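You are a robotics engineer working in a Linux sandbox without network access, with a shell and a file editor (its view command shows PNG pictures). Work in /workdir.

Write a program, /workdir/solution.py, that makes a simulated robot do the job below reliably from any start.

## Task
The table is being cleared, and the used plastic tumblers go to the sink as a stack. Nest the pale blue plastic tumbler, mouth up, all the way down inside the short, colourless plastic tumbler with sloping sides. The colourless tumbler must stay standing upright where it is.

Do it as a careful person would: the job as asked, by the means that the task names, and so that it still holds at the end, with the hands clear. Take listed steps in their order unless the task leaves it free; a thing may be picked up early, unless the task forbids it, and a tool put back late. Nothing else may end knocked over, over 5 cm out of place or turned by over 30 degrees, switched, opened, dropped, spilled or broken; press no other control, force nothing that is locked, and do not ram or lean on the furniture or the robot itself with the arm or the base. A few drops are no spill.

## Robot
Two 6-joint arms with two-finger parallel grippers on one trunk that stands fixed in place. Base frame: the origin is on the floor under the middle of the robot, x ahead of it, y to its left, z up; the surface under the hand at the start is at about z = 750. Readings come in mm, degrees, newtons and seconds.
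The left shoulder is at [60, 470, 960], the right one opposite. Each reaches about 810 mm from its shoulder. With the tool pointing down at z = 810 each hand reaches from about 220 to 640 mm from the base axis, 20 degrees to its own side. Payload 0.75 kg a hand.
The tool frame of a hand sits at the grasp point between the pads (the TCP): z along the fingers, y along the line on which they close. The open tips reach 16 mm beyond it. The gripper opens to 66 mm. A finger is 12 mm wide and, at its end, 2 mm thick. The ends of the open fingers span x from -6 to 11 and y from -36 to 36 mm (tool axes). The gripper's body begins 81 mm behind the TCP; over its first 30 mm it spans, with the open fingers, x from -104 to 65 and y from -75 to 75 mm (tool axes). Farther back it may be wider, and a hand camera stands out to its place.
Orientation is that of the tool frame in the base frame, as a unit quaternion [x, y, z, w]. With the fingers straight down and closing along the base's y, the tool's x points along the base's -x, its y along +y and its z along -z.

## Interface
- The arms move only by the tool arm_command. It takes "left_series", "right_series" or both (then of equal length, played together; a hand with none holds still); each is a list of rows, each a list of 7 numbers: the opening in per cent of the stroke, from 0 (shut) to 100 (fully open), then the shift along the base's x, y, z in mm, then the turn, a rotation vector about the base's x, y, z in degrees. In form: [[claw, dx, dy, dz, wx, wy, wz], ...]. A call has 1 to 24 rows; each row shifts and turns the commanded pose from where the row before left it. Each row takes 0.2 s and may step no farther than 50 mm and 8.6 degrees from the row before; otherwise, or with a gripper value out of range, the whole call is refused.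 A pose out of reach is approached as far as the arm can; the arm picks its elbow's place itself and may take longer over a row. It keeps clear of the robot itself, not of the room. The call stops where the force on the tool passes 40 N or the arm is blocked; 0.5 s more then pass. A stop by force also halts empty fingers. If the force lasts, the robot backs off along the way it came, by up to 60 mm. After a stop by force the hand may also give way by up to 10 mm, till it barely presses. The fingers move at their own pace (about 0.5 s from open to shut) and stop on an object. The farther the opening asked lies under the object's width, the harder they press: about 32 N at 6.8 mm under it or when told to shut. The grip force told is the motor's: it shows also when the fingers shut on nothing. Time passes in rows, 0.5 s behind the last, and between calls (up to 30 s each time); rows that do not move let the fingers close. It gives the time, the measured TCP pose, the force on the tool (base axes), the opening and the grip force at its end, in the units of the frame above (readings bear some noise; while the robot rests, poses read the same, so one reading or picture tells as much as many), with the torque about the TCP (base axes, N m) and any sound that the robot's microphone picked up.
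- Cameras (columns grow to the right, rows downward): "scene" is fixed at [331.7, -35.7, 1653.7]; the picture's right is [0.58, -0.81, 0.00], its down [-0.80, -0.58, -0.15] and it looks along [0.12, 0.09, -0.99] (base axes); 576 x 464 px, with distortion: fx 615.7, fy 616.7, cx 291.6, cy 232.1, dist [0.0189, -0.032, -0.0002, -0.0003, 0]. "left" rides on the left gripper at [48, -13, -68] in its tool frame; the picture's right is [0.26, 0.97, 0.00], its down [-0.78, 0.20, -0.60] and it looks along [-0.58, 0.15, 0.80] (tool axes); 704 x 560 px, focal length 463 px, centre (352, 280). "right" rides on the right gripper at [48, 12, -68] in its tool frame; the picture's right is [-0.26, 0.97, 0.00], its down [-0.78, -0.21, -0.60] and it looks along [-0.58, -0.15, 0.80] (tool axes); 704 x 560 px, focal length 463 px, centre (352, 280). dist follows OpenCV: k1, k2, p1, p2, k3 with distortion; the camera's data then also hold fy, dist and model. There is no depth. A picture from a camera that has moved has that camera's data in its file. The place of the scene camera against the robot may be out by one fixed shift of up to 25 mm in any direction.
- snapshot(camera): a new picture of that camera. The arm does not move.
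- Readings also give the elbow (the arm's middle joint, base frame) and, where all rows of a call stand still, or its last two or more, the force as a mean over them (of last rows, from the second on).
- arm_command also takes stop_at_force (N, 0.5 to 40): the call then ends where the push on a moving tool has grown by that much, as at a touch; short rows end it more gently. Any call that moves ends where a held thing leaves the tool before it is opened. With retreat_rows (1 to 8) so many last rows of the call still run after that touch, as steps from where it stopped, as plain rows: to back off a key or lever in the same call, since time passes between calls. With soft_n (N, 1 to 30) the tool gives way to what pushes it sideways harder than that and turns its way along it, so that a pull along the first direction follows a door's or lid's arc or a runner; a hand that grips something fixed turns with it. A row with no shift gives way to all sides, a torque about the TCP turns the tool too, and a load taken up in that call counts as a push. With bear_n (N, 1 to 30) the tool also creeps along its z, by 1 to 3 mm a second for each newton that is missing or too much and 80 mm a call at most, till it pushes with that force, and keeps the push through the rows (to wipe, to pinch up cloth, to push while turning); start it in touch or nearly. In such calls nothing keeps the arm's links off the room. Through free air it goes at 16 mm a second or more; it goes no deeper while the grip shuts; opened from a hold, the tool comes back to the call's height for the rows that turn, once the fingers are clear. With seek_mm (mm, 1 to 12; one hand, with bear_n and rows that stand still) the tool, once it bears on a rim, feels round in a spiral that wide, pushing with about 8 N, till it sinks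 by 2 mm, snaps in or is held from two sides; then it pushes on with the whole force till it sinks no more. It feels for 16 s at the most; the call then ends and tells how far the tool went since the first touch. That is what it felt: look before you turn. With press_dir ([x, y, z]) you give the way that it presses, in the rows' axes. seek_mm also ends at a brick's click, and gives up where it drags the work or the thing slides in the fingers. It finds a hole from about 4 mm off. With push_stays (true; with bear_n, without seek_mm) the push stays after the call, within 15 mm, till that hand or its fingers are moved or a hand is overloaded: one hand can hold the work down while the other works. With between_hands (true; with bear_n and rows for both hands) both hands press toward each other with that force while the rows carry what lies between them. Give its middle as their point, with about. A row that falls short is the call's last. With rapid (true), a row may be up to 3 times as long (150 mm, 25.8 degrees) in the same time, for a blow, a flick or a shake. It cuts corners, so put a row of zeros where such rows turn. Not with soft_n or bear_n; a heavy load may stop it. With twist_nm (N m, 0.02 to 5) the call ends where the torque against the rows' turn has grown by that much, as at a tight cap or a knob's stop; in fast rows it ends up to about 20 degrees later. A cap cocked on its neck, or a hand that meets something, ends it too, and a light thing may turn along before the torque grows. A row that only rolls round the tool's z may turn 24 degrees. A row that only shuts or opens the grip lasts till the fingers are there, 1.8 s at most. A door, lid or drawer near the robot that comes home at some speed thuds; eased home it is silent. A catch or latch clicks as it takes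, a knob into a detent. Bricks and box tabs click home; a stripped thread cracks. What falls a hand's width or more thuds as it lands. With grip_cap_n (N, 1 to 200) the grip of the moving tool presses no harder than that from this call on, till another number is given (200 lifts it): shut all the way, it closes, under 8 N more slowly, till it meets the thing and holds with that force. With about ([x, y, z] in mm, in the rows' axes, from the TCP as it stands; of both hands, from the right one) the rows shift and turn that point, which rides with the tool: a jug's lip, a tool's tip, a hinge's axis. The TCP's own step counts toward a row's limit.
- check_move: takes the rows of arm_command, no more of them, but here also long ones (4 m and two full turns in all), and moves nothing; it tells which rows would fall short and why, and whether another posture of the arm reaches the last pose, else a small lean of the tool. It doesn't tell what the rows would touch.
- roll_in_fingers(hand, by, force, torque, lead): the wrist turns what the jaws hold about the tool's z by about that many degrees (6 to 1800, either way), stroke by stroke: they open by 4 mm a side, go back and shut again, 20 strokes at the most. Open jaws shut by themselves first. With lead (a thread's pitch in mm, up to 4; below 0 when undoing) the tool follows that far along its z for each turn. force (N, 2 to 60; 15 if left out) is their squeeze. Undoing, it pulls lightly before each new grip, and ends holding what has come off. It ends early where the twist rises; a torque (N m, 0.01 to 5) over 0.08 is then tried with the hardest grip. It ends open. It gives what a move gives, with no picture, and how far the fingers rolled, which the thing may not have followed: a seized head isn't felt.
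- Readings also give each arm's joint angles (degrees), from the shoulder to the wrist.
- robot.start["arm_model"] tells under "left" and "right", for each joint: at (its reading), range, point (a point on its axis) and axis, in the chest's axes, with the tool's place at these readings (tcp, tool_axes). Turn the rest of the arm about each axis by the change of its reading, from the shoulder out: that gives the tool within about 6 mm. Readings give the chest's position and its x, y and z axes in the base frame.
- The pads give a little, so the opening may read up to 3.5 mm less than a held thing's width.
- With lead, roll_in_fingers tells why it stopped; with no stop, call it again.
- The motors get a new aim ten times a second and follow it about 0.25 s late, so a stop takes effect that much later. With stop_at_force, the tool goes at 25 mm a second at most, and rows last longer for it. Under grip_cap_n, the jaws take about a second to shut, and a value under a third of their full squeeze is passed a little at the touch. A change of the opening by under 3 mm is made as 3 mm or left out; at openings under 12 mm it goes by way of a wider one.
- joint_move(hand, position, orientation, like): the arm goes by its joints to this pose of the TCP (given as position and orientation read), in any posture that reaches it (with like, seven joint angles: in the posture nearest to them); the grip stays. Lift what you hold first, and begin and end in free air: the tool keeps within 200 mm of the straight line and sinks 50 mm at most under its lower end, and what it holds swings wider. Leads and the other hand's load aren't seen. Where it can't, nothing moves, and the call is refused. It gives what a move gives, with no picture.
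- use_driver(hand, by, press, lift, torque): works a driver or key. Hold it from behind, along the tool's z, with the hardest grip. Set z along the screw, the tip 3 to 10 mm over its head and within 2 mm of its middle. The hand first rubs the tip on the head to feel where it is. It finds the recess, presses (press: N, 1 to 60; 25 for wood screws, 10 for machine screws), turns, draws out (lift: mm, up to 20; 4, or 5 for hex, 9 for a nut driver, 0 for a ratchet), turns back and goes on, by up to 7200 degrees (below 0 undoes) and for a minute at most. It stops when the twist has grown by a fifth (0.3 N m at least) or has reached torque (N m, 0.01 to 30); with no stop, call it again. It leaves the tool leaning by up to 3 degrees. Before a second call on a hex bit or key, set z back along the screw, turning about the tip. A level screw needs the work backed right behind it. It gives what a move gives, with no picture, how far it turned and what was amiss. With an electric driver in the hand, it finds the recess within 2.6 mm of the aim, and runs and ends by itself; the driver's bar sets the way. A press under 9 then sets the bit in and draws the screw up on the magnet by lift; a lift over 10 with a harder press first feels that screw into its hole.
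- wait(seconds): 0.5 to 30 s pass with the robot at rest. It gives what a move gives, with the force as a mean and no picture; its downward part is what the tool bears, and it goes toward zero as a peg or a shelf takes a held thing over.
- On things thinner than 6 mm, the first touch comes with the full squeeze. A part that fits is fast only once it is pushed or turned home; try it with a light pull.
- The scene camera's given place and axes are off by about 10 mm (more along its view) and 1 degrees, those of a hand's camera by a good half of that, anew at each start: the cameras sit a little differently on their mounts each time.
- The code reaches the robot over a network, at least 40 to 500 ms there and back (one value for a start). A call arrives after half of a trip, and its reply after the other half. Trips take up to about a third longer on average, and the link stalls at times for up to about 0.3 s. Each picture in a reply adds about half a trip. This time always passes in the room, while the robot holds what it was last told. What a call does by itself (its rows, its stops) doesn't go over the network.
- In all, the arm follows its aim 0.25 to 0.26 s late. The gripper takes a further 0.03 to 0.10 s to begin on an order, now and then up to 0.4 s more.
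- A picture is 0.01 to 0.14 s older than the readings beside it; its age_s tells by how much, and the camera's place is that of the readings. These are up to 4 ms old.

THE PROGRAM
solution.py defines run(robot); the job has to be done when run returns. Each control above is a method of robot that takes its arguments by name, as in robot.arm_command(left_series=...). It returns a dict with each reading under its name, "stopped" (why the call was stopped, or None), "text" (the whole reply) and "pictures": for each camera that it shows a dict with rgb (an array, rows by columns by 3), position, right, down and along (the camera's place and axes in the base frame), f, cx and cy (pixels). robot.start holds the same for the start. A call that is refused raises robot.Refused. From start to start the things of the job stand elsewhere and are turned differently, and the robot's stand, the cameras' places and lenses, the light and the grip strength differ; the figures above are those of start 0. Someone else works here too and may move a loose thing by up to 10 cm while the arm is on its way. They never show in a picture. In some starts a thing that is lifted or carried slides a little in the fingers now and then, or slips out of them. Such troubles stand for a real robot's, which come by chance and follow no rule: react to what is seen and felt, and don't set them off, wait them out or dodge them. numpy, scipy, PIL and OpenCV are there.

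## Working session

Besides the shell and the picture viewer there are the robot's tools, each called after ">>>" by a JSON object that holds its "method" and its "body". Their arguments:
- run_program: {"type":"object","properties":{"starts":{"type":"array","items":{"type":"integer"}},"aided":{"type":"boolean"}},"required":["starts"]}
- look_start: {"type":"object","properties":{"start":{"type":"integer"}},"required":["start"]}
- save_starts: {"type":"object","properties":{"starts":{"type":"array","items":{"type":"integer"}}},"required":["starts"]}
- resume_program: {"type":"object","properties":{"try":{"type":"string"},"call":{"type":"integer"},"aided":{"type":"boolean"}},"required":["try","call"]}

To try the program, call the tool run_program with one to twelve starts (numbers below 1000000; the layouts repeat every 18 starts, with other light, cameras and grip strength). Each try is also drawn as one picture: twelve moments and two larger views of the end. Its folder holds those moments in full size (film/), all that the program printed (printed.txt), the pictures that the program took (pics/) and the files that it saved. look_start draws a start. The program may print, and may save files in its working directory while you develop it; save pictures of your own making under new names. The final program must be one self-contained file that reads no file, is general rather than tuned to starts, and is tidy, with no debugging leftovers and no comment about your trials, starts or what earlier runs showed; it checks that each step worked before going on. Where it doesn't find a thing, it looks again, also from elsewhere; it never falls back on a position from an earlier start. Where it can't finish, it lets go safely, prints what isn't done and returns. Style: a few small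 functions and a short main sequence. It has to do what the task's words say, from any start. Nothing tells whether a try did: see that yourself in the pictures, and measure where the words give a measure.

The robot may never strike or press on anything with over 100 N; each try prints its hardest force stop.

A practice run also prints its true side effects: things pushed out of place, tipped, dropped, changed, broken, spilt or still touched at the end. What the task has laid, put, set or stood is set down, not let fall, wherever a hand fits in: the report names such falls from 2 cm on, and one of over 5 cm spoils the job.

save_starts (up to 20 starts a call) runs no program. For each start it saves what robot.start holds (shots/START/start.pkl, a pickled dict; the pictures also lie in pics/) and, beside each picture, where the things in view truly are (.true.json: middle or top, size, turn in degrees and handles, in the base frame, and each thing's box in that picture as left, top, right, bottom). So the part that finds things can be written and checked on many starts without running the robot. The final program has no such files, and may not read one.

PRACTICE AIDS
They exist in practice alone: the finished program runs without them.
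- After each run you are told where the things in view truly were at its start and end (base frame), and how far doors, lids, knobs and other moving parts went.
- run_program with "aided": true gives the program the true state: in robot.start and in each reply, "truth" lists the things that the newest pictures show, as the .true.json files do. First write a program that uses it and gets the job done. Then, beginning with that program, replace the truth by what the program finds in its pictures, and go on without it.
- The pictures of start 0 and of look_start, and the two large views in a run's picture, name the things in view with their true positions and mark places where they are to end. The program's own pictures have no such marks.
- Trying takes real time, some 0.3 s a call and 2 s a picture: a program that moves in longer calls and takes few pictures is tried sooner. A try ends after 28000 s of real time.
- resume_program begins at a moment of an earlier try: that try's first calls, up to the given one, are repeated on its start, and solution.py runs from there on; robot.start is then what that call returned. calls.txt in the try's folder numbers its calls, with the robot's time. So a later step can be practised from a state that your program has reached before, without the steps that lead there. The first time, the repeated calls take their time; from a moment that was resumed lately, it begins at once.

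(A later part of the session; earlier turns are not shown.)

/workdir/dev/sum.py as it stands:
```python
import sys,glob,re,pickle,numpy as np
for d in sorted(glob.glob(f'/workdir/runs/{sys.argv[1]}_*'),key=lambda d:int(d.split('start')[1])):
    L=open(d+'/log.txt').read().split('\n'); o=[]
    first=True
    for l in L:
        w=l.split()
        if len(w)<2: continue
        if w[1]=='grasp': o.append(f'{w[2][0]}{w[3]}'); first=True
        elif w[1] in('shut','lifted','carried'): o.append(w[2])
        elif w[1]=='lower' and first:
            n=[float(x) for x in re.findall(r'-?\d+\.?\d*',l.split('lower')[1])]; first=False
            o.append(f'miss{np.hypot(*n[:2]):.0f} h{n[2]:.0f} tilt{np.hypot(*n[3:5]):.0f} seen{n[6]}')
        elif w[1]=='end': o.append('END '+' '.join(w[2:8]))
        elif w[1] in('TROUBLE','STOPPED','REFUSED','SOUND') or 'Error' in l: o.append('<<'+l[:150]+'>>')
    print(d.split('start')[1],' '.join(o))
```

>>> {"method": "run_program", "body": {"starts": [37,38,39,40,41,43,44,47,49,51], "aided": true}}

```text
start 37: the program ran to its end; ended at 75 s after 60 calls; force stops 0; side effects: none; picture: runs/027_start37/film.png
truly, at the start (base frame, mm): blue plastic tumbler middle [417.0, 146.0, 803.0], turned -169.0 degrees; short plastic tumbler middle [355.0, -50.0, 793.0], turned -179.0 degrees; rice crumb middle [557.0, -182.0, 753.0], turned 120.0 degrees; rice crumb middle [562.0, -226.0, 753.0], turned -90.0 degrees; rice crumb middle [550.0, -248.0, 753.0], turned 50.0 degrees; rice crumb middle [590.0, -202.0, 753.0], turned -20.0 degrees; rice crumb middle [622.0, -214.0, 753.0], turned -170.0 degrees
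truly, at the end (base frame, mm): blue plastic tumbler middle [355.0, -52.0, 835.0], turned -170.0 degrees; short plastic tumbler middle [355.0, -52.0, 793.0], turned 179.0 degrees; rice crumb middle [550.0, -248.0, 753.0], turned 50.0 degrees; rice crumb middle [562.0, -226.0, 753.0], turned -90.0 degrees; rice crumb middle [557.0, -182.0, 753.0], turned 120.0 degrees
Trouble: dropped on purpose.
Done: the blue tumbler sits all the way down in the colourless one.

start 38: the program ran to its end; ended at 116 s after 84 calls; force stops 0; side effects: none; picture: runs/027_start38/film.png
truly, at the start (base frame, mm): blue plastic tumbler middle [393.0, 159.0, 803.0], turned 131.0 degrees; short plastic tumbler middle [558.0, 10.0, 793.0], turned 5.0 degrees; dish rag middle [719.0, 314.0, 753.0], its own corners [[620.0, 420.0, 754.0], [702.0, 172.0, 754.0], [812.0, 209.0, 755.0], [734.0, 454.0, 753.0]], 99% lying open
truly, at the end (base frame, mm): blue plastic tumbler middle [558.0, 11.0, 835.0], turned 131.0 degrees; short plastic tumbler middle [559.0, 12.0, 793.0], turned 7.0 degrees
Trouble: dropped on purpose.
Done: the blue tumbler sits all the way down in the colourless one.

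start 39: the program ran to its end; ended at 123 s after 54 calls; force stops 0; side effects: beaker tipped; picture: runs/027_start39/film.png
truly, at the start (base frame, mm): blue plastic tumbler middle [411.0, 166.0, 803.0], turned -56.0 degrees; short plastic tumbler middle [320.0, -45.0, 793.0], turned -178.0 degrees; rice crumb middle [507.0, -232.0, 753.0], turned 120.0 degrees; dish rag middle [619.0, 214.0, 753.0], its own corners [[520.0, 320.0, 754.0], [602.0, 72.0, 754.0], [712.0, 109.0, 755.0], [634.0, 354.0, 753.0]], 99% lying open
truly, at the end (base frame, mm): blue plastic tumbler middle [639.0, 105.0, 784.0], turned -34.0 degrees; short plastic tumbler middle [320.0, -45.0, 793.0], turned -178.0 degrees; rice crumb middle [500.0, -298.0, 753.0], turned 50.0 degrees; rice crumb middle [512.0, -276.0, 753.0], turned -90.0 degrees; rice crumb middle [507.0, -232.0, 753.0], turned 120.0 degrees; rice crumb middle [540.0, -252.0, 753.0], turned -20.0 degrees; rice crumb middle [572.0, -264.0, 753.0], turned -170.0 degrees
Trouble: dropped on purpose.
Trouble: the tumblers are out of reach.
Trouble: the tumblers are out of reach.
Trouble: the tumblers are out of reach.
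Trouble: the tumblers are out of reach.
Trouble: the tumblers are out of reach.
Trouble: the tumblers are out of reach.
Not done: the blue tumbler is not seen to sit all the way down in the colourless one.

start 40: the program ran to its end; ended at 98 s after 78 calls; force stops 0; side effects: none; picture: runs/027_start40/film.png
truly, at the start (base frame, mm): blue plastic tumbler middle [450.0, 86.0, 803.0], turned -68.0 degrees; short plastic tumbler middle [268.0, -171.0, 793.0], turned -80.0 degrees; rice crumb middle [507.0, -232.0, 753.0], turned 120.0 degrees; rice crumb middle [512.0, -276.0, 753.0], turned -90.0 degrees; rice crumb middle [500.0, -298.0, 753.0], turned 50.0 degrees; rice crumb middle [540.0, -252.0, 753.0], turned -20.0 degrees
truly, at the end (base frame, mm): blue plastic tumbler middle [268.0, -169.0, 835.0], turned -71.0 degrees; short plastic tumbler middle [268.0, -169.0, 793.0], turned -80.0 degrees; rice crumb middle [500.0, -298.0, 753.0], turned 50.0 degrees; rice crumb middle [512.0, -276.0, 753.0], turned -90.0 degrees; rice crumb middle [507.0, -232.0, 753.0], turned 120.0 degrees; rice crumb middle [540.0, -252.0, 753.0], turned -20.0 degrees; rice crumb middle [572.0, -264.0, 753.0], turned -170.0 degrees
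Trouble: dropped on purpose.
Done: the blue tumbler sits all the way down in the colourless one.

start 41: the program ran to its end; ended at 86 s after 62 calls; force stops 0; side effects: none; picture: runs/027_start41/film.png
truly, at the start (base frame, mm): blue plastic tumbler middle [427.0, 51.0, 803.0], turned -108.0 degrees; short plastic tumbler middle [384.0, -155.0, 793.0], turned -66.0 degrees; rice crumb middle [557.0, -182.0, 753.0], turned 120.0 degrees; rice crumb middle [550.0, -248.0, 753.0], turned 50.0 degrees; rice crumb middle [562.0, -226.0, 753.0], turned -90.0 degrees; rice crumb middle [590.0, -202.0, 753.0], turned -20.0 degrees; rice crumb middle [622.0, -214.0, 753.0], turned -170.0 degrees
truly, at the end (base frame, mm): blue plastic tumbler middle [384.0, -155.0, 835.0], turned -102.0 degrees; short plastic tumbler middle [384.0, -155.0, 793.0], turned -66.0 degrees; rice crumb middle [550.0, -248.0, 753.0], turned 50.0 degrees; rice crumb middle [562.0, -226.0, 753.0], turned -90.0 degrees
Trouble: dropped on purpose.
Done: the blue tumbler sits all the way down in the colourless one.

start 43: the program ran to its end; ended at 95 s after 60 calls; force stops 0; side effects: none; picture: runs/027_start43/film.png
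truly, at the start (base frame, mm): blue plastic tumbler middle [382.0, 50.0, 803.0], turned -135.0 degrees; short plastic tumbler middle [321.0, -245.0, 793.0], turned 49.0 degrees; rice crumb middle [550.0, -298.0, 753.0], turned 50.0 degrees; rice crumb middle [562.0, -276.0, 753.0], turned -90.0 degrees; rice crumb middle [557.0, -232.0, 753.0], turned 120.0 degrees; rice crumb middle [590.0, -252.0, 753.0], turned -20.0 degrees; rice crumb middle [622.0, -264.0, 753.0], turned -170.0 degrees
truly, at the end (base frame, mm): blue plastic tumbler middle [319.0, -245.0, 835.0], turned -147.0 degrees; short plastic tumbler middle [319.0, -245.0, 793.0], turned 49.0 degrees; rice crumb middle [550.0, -298.0, 753.0], turned 50.0 degrees; rice crumb middle [562.0, -276.0, 753.0], turned -90.0 degrees; rice crumb middle [557.0, -232.0, 753.0], turned 120.0 degrees; rice crumb middle [590.0, -252.0, 753.0], turned -20.0 degrees
Trouble: dropped on purpose.
Done: the blue tumbler sits all the way down in the colourless one.

start 44: the program ran to its end; ended at 141 s after 100 calls; force stops 0; side effects: none; picture: runs/027_start44/film.png
truly, at the start (base frame, mm): blue plastic tumbler middle [383.0, 222.0, 803.0], turned 51.0 degrees; short plastic tumbler middle [354.0, -140.0, 793.0], turned -178.0 degrees
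truly, at the end (base frame, mm): blue plastic tumbler middle [355.0, -138.0, 835.0], turned -44.0 degrees; short plastic tumbler middle [355.0, -138.0, 793.0], turned -174.0 degrees; rice crumb middle [600.0, -248.0, 753.0], turned 50.0 degrees
Trouble: dropped on purpose.
Done: the blue tumbler sits all the way down in the colourless one.

start 47: the program ran to its end; ended at 164 s after 106 calls; force stops 0; side effects: none; picture: runs/027_start47/film.png
truly, at the start (base frame, mm): blue plastic tumbler middle [340.0, 79.0, 803.0], turned -17.0 degrees; short plastic tumbler middle [308.0, -131.0, 793.0], turned 130.0 degrees; rice crumb middle [557.0, -182.0, 753.0], turned 120.0 degrees
truly, at the end (base frame, mm): blue plastic tumbler middle [307.0, -126.0, 835.0], turned 55.0 degrees; short plastic tumbler middle [308.0, -125.0, 793.0], turned 137.0 degrees; rice crumb middle [550.0, -248.0, 753.0], turned 50.0 degrees; rice crumb middle [562.0, -226.0, 753.0], turned -90.0 degrees; rice crumb middle [557.0, -182.0, 753.0], turned 120.0 degrees
Trouble: dropped on purpose.
Done: the blue tumbler sits all the way down in the colourless one.

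start 49: the program ran to its end; ended at 146 s after 101 calls; force stops 0; side effects: none; picture: runs/027_start49/film.png
truly, at the start (base frame, mm): blue plastic tumbler middle [474.0, 275.0, 803.0], turned -90.0 degrees; short plastic tumbler middle [344.0, -8.0, 793.0], turned -7.0 degrees; rice crumb middle [557.0, -132.0, 753.0], turned 120.0 degrees; rice crumb middle [562.0, -176.0, 753.0], turned -90.0 degrees; rice crumb middle [550.0, -198.0, 753.0], turned 50.0 degrees; rice crumb middle [590.0, -152.0, 753.0], turned -20.0 degrees
truly, at the end (base frame, mm): blue plastic tumbler middle [345.0, -9.0, 835.0], turned -161.0 degrees; short plastic tumbler middle [345.0, -9.0, 793.0], turned -7.0 degrees; rice crumb middle [550.0, -198.0, 753.0], turned 50.0 degrees
Trouble: dropped on purpose.
Done: the blue tumbler sits all the way down in the colourless one.

start 51: the program ran to its end; ended at 133 s after 82 calls; force stops 0; side effects: none; picture: runs/027_start51/film.png
truly, at the start (base frame, mm): blue plastic tumbler middle [439.0, 159.0, 803.0], turned 176.0 degrees; short plastic tumbler middle [465.0, -65.0, 793.0], turned -64.0 degrees; rice crumb middle [507.0, -232.0, 753.0], turned 120.0 degrees; rice crumb middle [512.0, -276.0, 753.0], turned -90.0 degrees; rice crumb middle [540.0, -252.0, 753.0], turned -20.0 degrees; rice crumb middle [500.0, -298.0, 753.0], turned 50.0 degrees; rice crumb middle [572.0, -264.0, 753.0], turned -170.0 degrees; dish rag middle [619.0, 214.0, 753.0], its own corners [[520.0, 320.0, 754.0], [602.0, 72.0, 754.0], [712.0, 109.0, 755.0], [634.0, 354.0, 753.0]], 99% lying open
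truly, at the end (base frame, mm): blue plastic tumbler middle [466.0, -65.0, 835.0], turned -175.0 degrees; short plastic tumbler middle [467.0, -64.0, 793.0], turned -62.0 degrees; rice crumb middle [500.0, -298.0, 753.0], turned 50.0 degrees; rice crumb middle [512.0, -276.0, 753.0], turned -90.0 degrees; rice crumb middle [507.0, -232.0, 753.0], turned 120.0 degrees; rice crumb middle [540.0, -252.0, 753.0], turned -20.0 degrees; rice crumb middle [572.0, -264.0, 753.0], turned -170.0 degrees
Trouble: dropped on purpose.
Done: the blue tumbler sits all the way down in the colourless one.
```

```bash
cd /workdir && cp dev/final_a.py solution.py; python3 dev/sum.py 027 | sed 's/@None TROUBLE//g' | cut -c1-600
```

```text
37 l20 6.0 <<16@21.8 SOUND ['heard: thud'] >> <<17@23.5 TROUBLE dropped on purpose >> l30 6.8 2.4 2.4 miss26 h114 tilt11 seen0.94 END [0.4 1.2 31.5] 0.17 0.83 0.80
38 l30 6.8 <<19@27.4 TROUBLE dropped on purpose >> l30 6.8 2.9 2.9 r30 6.8 4.3 4.3 miss6 h117 tilt6 seen0.9 END [0.3 -0.8 31.5] 1.5 0.71 0.84
39 l20 5.4 <<19@28.8 TROUBLE dropped on purpose >> l60 56.2 56.2 <<37@62.4 REFUSED joint_move it found no way there; nothing moved >> 56.2 <<45@72.1 SOUND ['heard: thud'] >> <<48 the tumblers are out of reach >> <<49 the tumblers are out of reach >> <<50 the tumblers are out of reach >> <<51 the tumblers are out of reach >> <<52 the tumblers are out of reach >> <<53 the tumblers are out of reach >>
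40 l20 4.6 <<19@28.3 TROUBLE dropped on purpose >> r20 3.8 3.0 3.0 miss18 h135 tilt10 seen0.85 END [0.3 -1.1 31.5] 0.19 0.83 0.87
41 r30 7.2 <<19@27.8 TROUBLE dropped on purpose >> r20 5.4 4.0 4.0 miss11 h127 tilt9 seen0.89 END [0.1 -1.5 30.9] 0.12 0.83 0.89
43 r20 4.9 <<19@31.1 TROUBLE dropped on purpose >> r30 7.1 7.1 6.6 miss7 h131 tilt6 seen0.95 END [0.5 -0.3 32.3] 0.34 0.74 0.83
44 l20 5.1 <<16@21.3 SOUND ['heard: thud'] >> <<17@22.9 TROUBLE dropped on purpose >> l50 54.7 54.7 54.7 l30 6.9 6.7 6.7 r20 4.1 4.1 3.9 miss3 h129 tilt3 seen0.89 END [0.5 -1.1 31.2] 0.55 0.86 0.83
47 r20 5.7 <<19@25.8 TROUBLE dropped on purpose >> l105 56.7 56.7 56.7 l60 54.3 54.3 54.0 r30 6.5 6.2 3.8 miss16 h133 tilt10 seen0.89 END [0.5 -1.1 31.2] 0.66 0.88 0.82
49 l20 6.2 <<17@23.2 TROUBLE dropped on purpose >> l75 55.4 55.4 55.4 <<43@68.4 SOUND ['heard: thud'] >> l50 54.7 54.7 54.7 l30 6.9 6.2 6.2 miss8 h139 tilt6 seen0.95 END [-0.3 1.5 31.0] 0.11 0.82 0.83
51 l20 4.5 <<16@26.6 SOUND ['heard: thud'] >> <<17@28.4 TROUBLE dropped on purpose >> l30 6.6 6.3 6.3 r20 3.3 3.1 3.1 miss16 h127 tilt7 seen0.9 END [0.0 -1.4 31.2] 0.37 0.79 0.87
```

```bash
cd /workdir && ls && ls dev runs | tail -80 && cat dev/main.py
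```

```text
__pycache__
dev
pics
runs
shots
solution.py
start0
v
019_start1
019_start11
019_start13
019_start3
019_start6
019_start7
020_start36
020_start37
020_start39
020_start40
020_start41
020_start42
020_start43
020_start44
020_start45
020_start47
021_start38
021_start46
021_start48
021_start49
021_start50
021_start52
021_start53
021_start55
022_start128
022_start146
022_start200
022_start201
022_start202
022_start203
022_start204
022_start205
022_start206
022_start207
022_start74
022_start92
023_start208
023_start209
023_start210
023_start211
023_start212
023_start213
023_start214
023_start215
023_start216
023_start217
023_start226
023_start233
024_start180000
024_start18010
024_start270001
024_start360002
024_start36011
024_start450003
024_start540004
024_start630005
024_start720006
024_start810007
024_start900008
024_start990009
025_start11
025_start13
026_start110
026_start128
026_start2
026_start20
026_start360002
026_start56
026_start74
026_start92
027_start37
027_start38
027_start39
027_start40
027_start41
027_start43
027_start44
027_start47
027_start49
027_start51
"""Nest the pale blue tumbler in the short colourless one.

One hand pinches the blue tumbler's wall and carries it; the camera of the other hand watches
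both tumblers and steers it in. Where one arm does not reach both, or the blue tumbler has fallen
over, it is first stood on a free spot. Lengths are in mm, in the base frame.
"""
from collections import namedtuple
from contextlib import suppress
from itertools import product

import cv2
import numpy as np
from scipy.spatial.transform import Rotation

UP = np.array([0.0, 0.0, 1.0])
TABLE = 750.0

# A tumbler's height, its bright rim and floor ring as (radius, height), and its outer wall.
Shape = namedtuple("Shape", "name height rim ring wall")
BLUE = Shape("blue", 105.0, (34.25, 104.0), (20.25, 2.8), ((25.6, 1.4), (31.35, 72.0)))
CLEAR = Shape("colourless", 85.0, (34.25, 84.0), (20.3, 3.0), ((25.45, 1.6), (31.25, 58.0)))
RIM, RING, WALL = 0, 1, 2
FOUND, SURE = 0.45, 0.72   # shares of an outline that must show: where it is expected, and anywhere

SEAT = 32.0            # the blue foot wedges on the colourless wall this far above the table
ENTERED = 79.0         # from this height on it is inside the mouth
CARRY_HEIGHT = 122.0   # of the blue foot above the table
SWING_HEIGHT = 170.0   # the same while it is turned upright
OPEN = 66.0            # the gripper's full opening
ATTEMPTS = 8
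EASY, TIGHT = 12.0, -5.0   # the margin of a pose that is ample, and the least that will do
# For each lean of the pinching tool: the depth of its tips in the mouth, and what that lean costs in margin.
PINCHES = {20: (30.0, 0.0), 30: (27.0, 2.0), 40: (23.0, 18.0), 50: (18.0, 34.0)}
# Points on the outside of the fingers and the gripper's body, in the tool frame.
GRIPPER = np.array([(x, y, z) for z in (-81, -130) for x, y in
                    ((-104, -40), (-104, 40), (-40, -75), (-40, 75), (-40, 0), (65, -75), (65, 75))]
                   + [(-10, y, z) for y, z in ((-25, 16), (25, 16), (-45, -30), (45, -30))], float)
# The corners of an open finger's silhouette in its own camera, in the tool frame.
FINGER = np.array([(-5.7, 33, -14.9), (-1.2, 33, 15.1), (9.2, 33, 15.1), (9.2, 35, 15.1), (14, 41.2, -4.9)])

# A tumbler as seen: the middle of its foot, its axis, and the share of its outline that showed.
Sight = namedtuple("Sight", "foot axis seen", defaults=(UP, 0.0))


def unit(v):
    return v / np.linalg.norm(v, axis=-1, keepdims=True)


def angle(a, b):
    return np.degrees(np.arccos(np.clip(a @ b, -1, 1)))


def bearing(way):
    return np.degrees(np.arctan2(way[1], way[0]))


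def towards(heading):
    return np.array([np.cos(np.radians(heading)), np.sin(np.radians(heading)), 0])


def on_table(point):
    return np.array([point[0], point[1], TABLE])


def stands(place):
    return place.axis[2] > 0.5


def lying(middle, heading):
    """The blue tumbler on its side, with its mouth toward heading."""
    axis = unit(towards(heading) + 0.09 * UP)
    return Sight(on_table(middle) + 30 * UP - BLUE.height / 2 * axis, axis)


def turn_onto(a, b):
    """The shortest rotation that takes direction a to direction b."""
    return Rotation.align_vectors([b], [a])[0].as_matrix()


# ---------------------------------------------------------------- seeing

class View:
    """A picture with its camera. Plastic is brighter in blue, bluer or less red than what is behind it."""

    def __init__(self, picture):
        self.data = picture
        self.eye = np.array(picture["position"], float)
        self.axes = np.array([picture[k] for k in ("right", "down", "along")], float)
        self.rgb = cv2.GaussianBlur(picture["rgb"].astype(np.float32), (0, 0), 0.7)
        red, _, blue = cv2.split(np.log(self.rgb + 0.5 * np.median(self.rgb[..., 2]) + 5))
        self.light = np.dstack([blue, 1.3 * (blue - red), -0.7 * red])

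    def project(self, points):
        local = (points - self.eye) @ self.axes.T
        xy = local[..., :2] / np.maximum(local[..., 2:], 1.0)
        k1, k2 = self.data.get("dist", (0, 0))[:2]
        r2 = np.minimum((xy ** 2).sum(-1, keepdims=True), 1.0)
        focal = self.data["f"], self.data.get("fy", self.data["f"])
        return xy * (1 + k1 * r2 + k2 * r2 ** 2) * focal + (self.data["cx"], self.data["cy"]) - 0.5

    def scale(self, points):
        """Pixels to the mm at these points."""
        return self.data["f"] / np.maximum((points - self.eye) @ self.axes[2], 30.0)

    def shows(self, pixels):
        return ((pixels > 2) & (pixels < np.array(self.rgb.shape[1::-1]) - 3)).all(-1)


def sample(image, pixels):
    return cv2.remap(image, pixels.astype(np.float32), None, cv2.INTER_LINEAR,
                     borderMode=cv2.BORDER_REPLICATE)


def outline(view, shape, feet, axes, count):
    """Points, steps to the next and kinds along the rim, floor ring and silhouette, for each foot and axis."""
    height = ((view.eye - feet) * axes).sum(1, keepdims=True)
    across = view.eye - feet - height * axes
    distance = np.linalg.norm(across, axis=1, keepdims=True) + 1e-6
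    front, axis = (across / distance)[:, None], axes[..., None, :]
    side = np.cross(axis, front)
    (r0, z0), (r1, z1) = shape.wall
    slope = (r1 - r0) / (z1 - z0)
    graze = np.arccos(np.minimum((r0 + slope * (height - z0)) / distance, 1.0))

    def arc(radius, z, turn):
        cos, sin = np.cos(turn)[..., None], np.sin(turn)[..., None]
        step = radius * (turn[..., -1:, None] - turn[..., :1, None]) / turn.shape[-1]
        return feet[:, None] + z * axis + radius * (cos * front + sin * side), step * (cos * side - sin * front)

    def flank(sign):
        (low, _), (high, _) = arc(r0, z0, sign * graze), arc(r1, z1, sign * graze)
        share = np.linspace(0.1, 0.95, count // 4)[:, None]
        return low + share * (high - low), sign * np.sin(graze[..., None]) * (high - low) * np.gradient(share, axis=0)

    near = graze * np.linspace(-0.8, 0.8, count // 4)
    parts = [arc(*shape.rim, np.arange(count) * 2 * np.pi / count),
             arc(*shape.ring, np.arange(count // 2) * 4 * np.pi / count),
             arc(r0, z0, np.where(height > 0, near, np.pi - near)), flank(1), flank(-1)]
    kinds = np.repeat([RIM, RING, WALL], [count, count // 2, 3 * (count // 4)])
    points, tangents = (np.concatenate(part, axis=1) for part in zip(*parts))
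    return points, tangents, kinds


def in_picture(view, points, tangents):
    """Pixels of outline points, the normals there, pointing out, and the length that each stands for."""
    pixels = view.project(points)
    along = (view.project(points + 0.05 * tangents) - pixels) / 0.05 + 1e-9
    lengths = np.linalg.norm(along, axis=-1)
    return pixels, along[..., ::-1] * (-1, 1) / lengths[..., None], lengths / view.scale(points)


def contrast(image, pixels, steps, kinds):
    """How well pixels lie on a bright line (rim, ring) or on the edge of a brighter body."""
    inner, middle, outer = (sample(image, pixels + k * steps) for k in (-1, 0, 1))
    line = middle - (inner + outer) / 2 - 0.3 * np.abs(inner - outer)
    edge = sample(image, pixels - 0.5 * steps) - sample(image, pixels + 0.5 * steps)
    both = np.where(kinds[..., None] == WALL, edge, line)
    return np.maximum(np.maximum(both[..., 0], both[..., 1]), both[..., 2])


def match(view, shape, feet, axes):
    """How well the tumbler's outline roughly matches the picture, for each foot and axis."""
    image = cv2.GaussianBlur(view.light, (0, 0), max(0.6, np.median(view.scale(feet))))
    axes, scores = np.broadcast_to(axes, feet.shape), []
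    for first in range(0, len(feet), 5000):
        batch = slice(first, first + 5000)
        points, tangents, kinds = outline(view, shape, feet[batch], axes[batch], 24)
        pixels, normals, lengths = in_picture(view, points, tangents)
        steps = normals * np.maximum(2.5, 4 * view.scale(points))[..., None]
        votes = np.clip(contrast(image, pixels, steps, kinds), -0.03, 0.08) * view.shows(pixels)
        scores.append((votes * lengths) @ np.array([1.0, 0.8, 0.6])[kinds])
    return np.concatenate(scores)


def best_feet(view, shape, feet, axis, keep):
    """The few distinct places among feet where the tumbler's outline matches best."""
    feet = feet[view.shows(view.project(feet + shape.height * axis)) | view.shows(view.project(feet))]
    if not len(feet):
        return []
    scores, pixels, found = match(view, shape, feet, axis), view.project(feet + shape.height * axis), []
    while len(found) < keep and scores.max() > 0:
        found.append(feet[scores.argmax()])
        scores[np.linalg.norm(pixels - pixels[scores.argmax()], axis=1) < 8 * view.scale(found[-1])] = 0
    return found


def nearest_edges(view, pixels, normals, kinds, scale, reach):
    """For each outline pixel: the way along its normal to the edge, and the edge's strength."""
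    offsets = np.linspace(-1, 1, 41) * np.maximum(reach * scale, 1.5)[:, None]
    probes = pixels[:, None] + offsets[..., None] * normals[:, None]
    steps = (normals * np.maximum(2.0, 1.8 * scale)[:, None])[:, None]
    beside = normals[:, None, ::-1] * (-1, 1)
    votes = np.mean([contrast(view.light, probes + k * beside, steps, kinds[:, None])
                     for k in (-1.5, 0, 1.5)], axis=0)
    peak = (votes * (1 - 0.3 * np.linspace(-1, 1, 41) ** 2)).argmax(1)
    rows = np.arange(len(pixels))
    return offsets[rows, peak], votes[rows, peak] * ((peak > 0) & (peak < 40) & view.shows(pixels))


def fit(view, shape, foot, axis, lean=6.0):
    """Refine a tumbler's place, and its axis by about lean degrees, on the picture's edges."""
    first_axis = axis
    for reach in (6, 5, 4, 3, 2, 2, 1.5, 1.5):
        (points,), (tangents,), kinds = outline(view, shape, foot[None], axis, 96)
        pixels, normals, lengths = in_picture(view, points, tangents)
        scale = view.scale(points)
        way, strength = nearest_edges(view, pixels, normals, kinds, scale, reach)
        tilts = np.linalg.svd(axis[None])[2][1:]
        middle = foot + shape.height / 2 * axis
        motions = [*np.eye(3), *(np.radians(np.cross(t, points - middle)) for t in tilts)]
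        slopes = np.array([((view.project(points + m) - pixels) * normals).sum(1) for m in motions]).T
        slack = np.maximum(0.5, max(0.15 * reach, 0.4) * scale)
        prior = np.array([20, 20, 20, lean, lean]) ** -2.0
        pull = np.r_[0, 0, 0, np.degrees(tilts @ np.cross(axis, first_axis))]
        step = np.zeros(5)
        for _ in range(6):
            miss = (way - slopes @ step) / slack
            weights = lengths / 2 * np.clip(strength / 0.08, 0, 1) / (1 + miss ** 2) ** 1.5 / slack ** 2
            step = np.linalg.solve((slopes.T * weights) @ slopes + np.diag(prior),
                                   (slopes.T * weights) @ way + prior * pull)
        axis = Rotation.from_rotvec(step[3:] @ tilts, degrees=True).apply(axis)
        foot = middle + step[:3] - shape.height / 2 * axis
    good = (np.abs(miss) < 1.5) & (strength > 0.03)
    return Sight(foot, axis, np.average(good, weights=lengths))


def grid(*spans):
    """All combinations of (from, to, step)."""
    ticks = [np.arange(low, high + 1e-6, step) for low, high, step in spans]
    return np.stack(np.meshgrid(*ticks), -1).reshape(-1, len(spans))


def swivel(view, shape, sight, pivot):
    """A new fit after trying other axes through the point at height pivot."""
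    tilts = grid((-16, 16, 2), (-16, 16, 2)) @ np.linalg.svd(sight.axis[None])[2][1:]
    axes = Rotation.from_rotvec(tilts, degrees=True).apply(sight.axis)
    feet = sight.foot + pivot * (sight.axis - axes)
    best = match(view, shape, feet, axes).argmax()
    return fit(view, shape, feet[best], axes[best])


def clearest(sights):
    return max(sights, key=lambda sight: sight.seen)


def best_sight(view, shape, foot, axis, spread):
    """The best fit within about spread of an expected place and axis."""
    sights = [fit(view, shape, foot, axis)]
    if sights[0].seen > 0.8:
        return sights[0]
    ray = np.linalg.svd(unit(foot + shape.height / 2 * axis - view.eye)[None])[2]
    feet = foot + grid((-24, 24, 8), *[(-spread, spread, 2.5)] * 2) @ ray
    sights += [fit(view, shape, start, axis) for start in best_feet(view, shape, feet, axis, 3)]
    sights += [swivel(view, shape, sight, pivot) for sight in sights for pivot in (0, shape.height)]
    sight = clearest(sights)
    return clearest([sight, fit(view, shape, sight.foot, sight.axis)])


def find_near(view, shape, foot, axis, spread):
    """The tumbler near an expected place and axis, or None."""
    sight = best_sight(view, shape, foot, axis, spread)
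    return sight if sight.seen > FOUND else None


def camera_offset(view, position, rotation):
    """How far, in the tool frame, the open fingers appear from where the given mount puts them."""
    share = np.linspace(0.08, 0.92, 10)[:, None]
    points = np.concatenate([FINGER[i] + share * (FINGER[i + 1] - FINGER[i]) for i in (0, 1, 3)])
    tangents = np.repeat(unit(np.diff(FINGER, axis=0))[[0, 1, 3]], len(share), axis=0)
    points, tangents = np.r_[points, points * (1, -1, 1)], np.r_[tangents, tangents * (-1, 1, -1)]
    warmth = 2 * np.log(view.rgb[..., 0] + 8) - np.log(view.rgb[..., 2] + 8)
    offset = np.zeros(3)
    for step, count in ((2.0, 10), (0.8, 6), (0.3, 6)):
        offsets = offset + grid(*[(-count * step, count * step, step)] * 3)
        pixels, normals, _ = in_picture(view, position + (points + offsets[:, None]) @ rotation.T,
                                        tangents @ rotation.T)
        image, steps = cv2.GaussianBlur(warmth, (0, 0), 2.5 * step), (4 * step + 1) * normals
        scores = np.tanh((sample(image, pixels - steps) - sample(image, pixels + steps)) / 0.5).mean(1)
        offset = offsets[scores.argmax()]
    return offset


def tint(view, shape, sight):
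    """How much bluer it is just inside the silhouette than just outside."""
    pixels = view.project(outline(view, shape, sight.foot[None], sight.axis, 48)[0][0])
< truncated lines 375-599 >
... if ease > TIGHT else -np.inf

    return max(((merit(grasp), grasp) for grasp in grasps), key=lambda option: option[0])


def pinches(hands):
    return [pinch(*choice) for choice in product(hands, PINCHES, (-1, 1))]


def route(grasps, blue, goal, relays, clear):
    """A grasp and where to carry: to goal, or to a relay from which another grasp goes on more easily.

    A grasp that was used before and left the job undone is liked less.
    """
    grasps = [g._replace(cost=g.cost + 2.5 * g.hand.used.count(tuple(g.axis)) ** 2) for g in grasps]
    merit, grasp = best_grasp(grasps, [blue, goal], clear)
    options = [(merit + 3, grasp, goal)]
    for relay in relays if merit + 3 < EASY else []:
        first, grasp = best_grasp(grasps, [blue, relay], clear)
        options.append((min(first, best_grasp(grasps, [relay, goal], clear)[0]), grasp, relay))
    log("plan", blue.foot, clear.foot, options[0][0], max(o[0] for o in options))
    merit, grasp, place = max(options, key=lambda option: option[0])
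    if merit == -np.inf:
        raise Trouble("the tumblers are out of reach")
    return grasp, place


def plan(hands, blue, clear, spots):
    """The next grasp and where it takes the blue tumbler: to its seat, or first onto its foot."""
    spots = spots[np.linalg.norm(spots - clear.foot, axis=1) > 130]
    if stands(blue):
        return route(pinches(hands), blue, Sight(clear.foot + SEAT * UP), map(Sight, spots), clear)
    handy = (400, np.copysign(160, blue.foot[1]), TABLE)
    spot = min(spots, key=lambda spot: np.linalg.norm(spot - handy), default=on_table(blue.foot))
    clasps = [clasp(*choice) for choice in product(hands, (-50, -60, -75, 105, 120))]
    return route(clasps, blue, Sight(spot), [lying(spot, heading) for heading in range(0, 360, 30)], clear)


def watch(watcher, place, heading):
    """Bring the free hand's camera beside the other hand's heading, from a new side if it can."""
    options = []
    for side in range(0, 360, 10):
        eye = place + 235 * towards(side) + 305 * UP
        pose = watcher.aimed(eye, place + 120 * UP)
        apart = (watcher.side * (side - heading)) % 360
        ease = min(watcher.ease(*pose), (eye[0] - 200) / 4, apart, (125 - apart) / 2, EASY)
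        tried = sum(abs(side - old) < 25 for old in watcher.bearings)
        options.append((ease + 3 * towards(side)[1] * watcher.side - 4 * tried, side, pose))
    _, side, pose = max(options)
    watcher.bearings.append(side)
    watcher.swing(*pose)


# ---------------------------------------------------------------- steps

def looks(robot, hands):
    """Views of the table: the scene camera's, then each hand's in two directions."""
    yield View(robot.snapshot(camera="scene")["pictures"]["scene"])
    for (x, y), hand in product(((450, 100), (330, -50)), hands):
        eye = np.array([330.0, 280.0 * hand.side, 1170.0])
        hand.swing(*hand.aimed(eye, np.array([x, y * hand.side, TABLE + 50])))
        view = hand.view()
        hand.park()
        yield view


def survey(robot, hands):
    """The blue tumbler, the colourless one and free spots. A tumbler seen alone may be the stack of both."""
    found, spots = {}, np.empty((0, 3))
    for view in looks(robot, hands):
        seen, spots = standing_tumblers(view), np.unique(np.r_[spots, free_spots(view)], axis=0)
        found = seen if len(seen) > len(found) else seen | found
        if BLUE not in found and (fallen := fallen_tumbler(view)):
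            found[BLUE] = fallen
        if len(found) == 2 and len(spots) > 5:
            break
    clear = found.get(CLEAR, found.get(BLUE))
    if clear is None or not stands(clear):
        raise Trouble("the colourless tumbler was not seen standing on the table")
    return found.get(BLUE, clear), clear, spots


def reach(grasp, blue, heading):
    """Lower the open fingers onto the blue tumbler, steered by the hand's own camera. Gives its foot."""
    hand, sight, spread, rise = grasp.hand, blue, 55, CARRY_HEIGHT
    for _ in range(10):
        # From close by, much of the tumbler is hidden or out of the picture.
        sight = find_near(hand.view(), BLUE, sight.foot, sight.axis, spread) or (rise < 10 and sight)
        if not sight or angle(sight.axis, blue.axis) > 20:
            raise Trouble("the blue tumbler is not where it was seen")
        level = turn_onto(sight.axis, blue.axis)
        foot = hand.position + level @ (sight.foot - hand.position)
        position, rotation = held_pose(grasp, Sight(foot, blue.axis), heading)
        height, miss = hand.position[2] - position[2], np.linalg.norm((position - hand.position)[:2])
        log("pick", position - hand.position, sight.axis * 57.3, sight.seen)
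        if height < 2.5 and miss < 4:
            return foot
        hand.claw, spread = 100.0 * grasp.gape / OPEN, 25
        if height > 15 and (height > 65 or miss > 6):
            rise = 50 if miss < 15 else 70
        else:
            rise = 0 if height < 15 else 6
        hand.move(position + rise * UP, level.T @ rotation, pace=15)
    raise Trouble("the fingers did not get to the blue tumbler")


def take(grasp, blue, clear):
    """Grasp the blue tumbler. Gives the survey's error there; a large one means that it was moved instead."""
    hand, heading = grasp.hand, best_heading(grasp, blue, clear)[1]
    position, rotation = held_pose(grasp, blue, heading)
    hand.used.append(tuple(grasp.axis))
    hand.swing(position + (CARRY_HEIGHT + 10) * UP, rotation)
    hand.calibrate()
    error = reach(grasp, blue, heading) - blue.foot
    hand.grasp, hand.taken_at = grasp, (hand.position, hand.rotation)
    hand.grip(0)
    log("shut", hand.opening, error)
    if not hand.holds():
        raise Trouble("the fingers shut on nothing")
    return error if np.linalg.norm(error) < 45 else error * UP


def carry(hand, position, rotation):
    """Lift the held tumbler and carry it to above this pose. A clasped one turns far, so it goes by the joints."""
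    above = position + (CARRY_HEIGHT if hand.grasp.wind else SWING_HEIGHT) * UP
    if hand.position[2] < above[2] - 12:
        hand.move(np.r_[hand.position[:2], above[2]], hand.rotation, within=12)
        log("lifted", hand.opening)
    if not hand.grasp.wind:
        with suppress(Trouble):
            hand.swing(above, rotation)
    hand.move(above, rotation, within=15)
    log("carried", hand.opening)
    if not hand.holds():
        raise Trouble("the blue tumbler slipped out of the fingers")


def let_go(hand):
    """Open and draw back: up out of the mouth, or from around the body the way that the fingers lie."""
    hand.grip(24 if hand.grasp.wind else OPEN)
    hand.shift(90 * (UP if hand.grasp.wind else -hand.rotation[:, 2]), pace=15)


def set_down(hand, position, rotation):
    """Put the held tumbler on the table, with the tool at this pose."""
    carry(hand, position, rotation)
    try:
        hand.move(position + 25 * UP, rotation, pace=12)
        hand.move(position - 4 * UP, rotation, pace=6)
    finally:
        log("set", hand.position - position, hand.opening)
        let_go(hand)


def find_held(view, hand):
    """The blue tumbler in the other hand's fingers, where it may have swung round."""
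    sights = []
    for swing in (0, 15, -15, 30):
        rotation = hand.rotation @ Rotation.from_euler("y", swing, degrees=True).as_matrix()
        foot, axis = hand.position + rotation @ hand.grasp.foot, rotation @ hand.grasp.axis
        sights.append(best_sight(view, BLUE, foot, axis, 45))
        if sights[-1].seen > SURE:
            break
    if clearest(sights).seen < FOUND:
        raise Trouble("the blue tumbler is not seen in the fingers")
    return clearest(sights)


def find_target(view, place, spread):
    """The colourless tumbler, still standing near place."""
    target = find_near(view, CLEAR, place.foot, place.axis, spread)
    if target is None or abs(target.foot[2] - TABLE) > 45 or angle(target.axis, UP) > 15:
        raise Trouble("the colourless tumbler is not where it was seen")
    return target


def height_in(blue, clear):
    """How high the blue foot is above the colourless one's."""
    return (blue.foot - clear.foot) @ clear.axis


def righting(hand, way, axis):
    """The shift and turn that move the held tumbler's foot by way and right it as far as the arm reaches."""
    tilt, lever = Rotation.from_matrix(turn_onto(axis, UP)).as_rotvec(), -hand.rotation @ hand.grasp.foot
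    for share in np.linspace(1, 0, 11):
        turn = Rotation.from_rotvec(share * tilt).as_matrix()
        shift = way + turn @ lever - lever
        if hand.joints(hand.position + shift, turn @ hand.rotation)[1] > 4:
            break
    return shift, turn


def step_down(hand, blue, target):
    """A step toward the seat that keeps the farther from the rim the worse the tumblers line up.

    Gives where the blue tumbler should then be.
    """
    level = turn_onto(target.axis, UP)
    offset, axis = level @ (blue.foot - target.foot), level @ blue.axis
    log("lower", offset, level @ blue.axis * 57.3, blue.seen, target.seen, hand.opening, truth=1)
    goal = max(offset[2] - 20, min(SEAT - 1, offset[2] - 3))
    if offset[2] > ENTERED:
        righted = righting(hand, offset[2] * UP - offset, axis)[1] @ axis
        error = max(np.linalg.norm(offset[:2]), 1.5 * angle(axis, righted), angle(righted, UP) - 9)
        goal = max(goal, CLEAR.height + min(4 * error - 14, 40))
    position, rotation = hand.position, hand.rotation
    with suppress(Trouble):   # joint friction can pass for a touch; the next picture tells
        hand.shift(*righting(hand, goal * UP - offset, axis), pace=10)
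    if not hand.holds():
        raise Trouble("the blue tumbler slipped out of the fingers")
    foot = blue.foot + hand.position - position + (hand.rotation - rotation) @ hand.grasp.foot
    return Sight(foot, hand.rotation @ rotation.T @ blue.axis)


def enter(hand, watcher, place):
    """Steer the held tumbler's foot into the mouth of the one at place. Gives both as last seen."""
    view = watcher.view()
    target, blue = find_target(view, place, 60), find_held(view, hand)
    for _ in range(15):
        if height_in(blue, target) <= ENTERED:
            return blue, target
        expected = step_down(hand, blue, target)
        view = watcher.view()
        blue = find_near(view, BLUE, expected.foot, expected.axis, 20) or find_held(view, hand)
        if height_in(blue, target) > CLEAR.height + 3:
            target = find_target(view, target, 20)
    raise Trouble("the blue tumbler did not go into the mouth")


def sink(hand, watcher, blue, target):
    """Lower the entered tumbler till it is at its seat or goes no farther."""
    heights = [CLEAR.height] * 2 + [height_in(blue, target)]
    while SEAT + 1 < heights[-1] < heights[-3] - 1:
        expected = step_down(hand, blue, target)
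        blue = find_near(watcher.view(), BLUE, expected.foot, expected.axis, 20) or expected
        heights.append(height_in(blue, target))
    log("sunk", np.array(heights), truth=1)


def find_stack(view, place):
    """The blue tumbler and the colourless one around it, near place."""
    clear = best_sight(view, CLEAR, place.foot, place.axis, 45)
    blue = best_sight(view, BLUE, place.foot + SEAT * place.axis, place.axis, 45)
    pairs = [(best_sight(view, BLUE, clear.foot + rise * clear.axis, clear.axis, 20), clear) for rise in (SEAT, 60)]
    pairs.append((blue, fit(view, CLEAR, blue.foot - SEAT * blue.axis, blue.axis)))
    pairs = [(blue, clear) for blue, clear in pairs
             if blue.seen > 0.6 and clear.seen > FOUND and SEAT - 10 < height_in(blue, clear) < CLEAR.height]
    if not pairs:
        raise Trouble("the blue tumbler is not seen in the colourless one")
    return max(pairs, key=lambda pair: pair[0].seen + pair[1].seen)


def seated(blue, clear):
    log("end", turn_onto(clear.axis, UP) @ (blue.foot - clear.foot), angle(blue.axis, clear.axis), clear.seen, blue.seen, truth=1)
    return np.linalg.norm(blue.foot - clear.foot - SEAT * clear.axis) < 4.5


def nest(hand, watcher, place):
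    """Lower the held tumbler to its seat and let go. Tells whether it is then seen to sit there.

    Once inside it is not lifted again, since it wedges and would take the other along.
    """
    blue, target = enter(hand, watcher, place)
    try:
        sink(hand, watcher, blue, target)
    finally:
        let_go(hand)
    return seated(*find_stack(watcher.view(), target))


def other(hands, hand):
    return hands[hands[0] is hand]


def settle(hands, place):
    """Look whether the blue tumbler is in the one at place already; if it sticks there, guide it home."""
    stuck = Sight(place.foot + 60 * UP)
    grasp = best_grasp(pinches(hands), [stuck], place)[1]
    watcher, heading = other(hands, grasp.hand), best_heading(grasp, stuck, place)[1]
    watch(watcher, place.foot, heading)
    blue, clear = find_stack(watcher.view(), place)
    if seated(blue, clear):
        return True
    take(grasp, Sight(place.foot + blue.foot - clear.foot), place)
    return nest(grasp.hand, watcher, clear)


def withdraw(hands):
    """Put back what a hand still holds, and take both hands clear of the table and the scene camera."""
    for hand in sorted(hands, key=Hand.holds):
        if hand.holds():
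            set_down(hand, *hand.taken_at)
        hand.park()


def attempt(robot, hands):
    """One go at the job from whatever state it is in. Tells whether the job is done."""
    withdraw(hands)
    blue, clear, spots = survey(robot, hands)
    if stands(blue) and np.linalg.norm(blue.foot - clear.foot) < 55:
        return settle(hands, clear)
    grasp, goal = plan(hands, blue, clear, spots)
    hand, watcher, heading = grasp.hand, other(hands, grasp.hand), best_heading(grasp, goal, clear)[1]
    log("grasp", grasp.hand.name, round(angle(grasp.axis, -UP)), grasp.wind, goal.foot, goal.axis)
    position, rotation = held_pose(grasp, goal, heading)
    bias = take(grasp, blue, clear)
    if np.linalg.norm(goal.foot - clear.foot) > 55:
        set_down(hand, position + bias, rotation)
        return False
    carry(hand, position + bias - SEAT * UP, rotation)
    place = Sight(on_table(clear.foot + bias))
    watch(watcher, place.foot, heading)
    return nest(hand, watcher, place)


def tried(step, *arguments):
    """What a step gives, or None after printing what went wrong in it."""
    try:
        return step(*arguments)
    except Trouble as trouble:
        print(f"Trouble: {trouble}.")
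        log("TROUBLE", trouble)


def run(robot):
    hands = Hand(robot, "left"), Hand(robot, "right")
    done = any(tried(attempt, robot, hands) for _ in range(ATTEMPTS))
    tried(withdraw, hands)
    if done:
        print("Done: the blue tumbler sits all the way down in the colourless one.")
    else:
        print("Not done: the blue tumbler is not seen to sit all the way down in the colourless one.")
```

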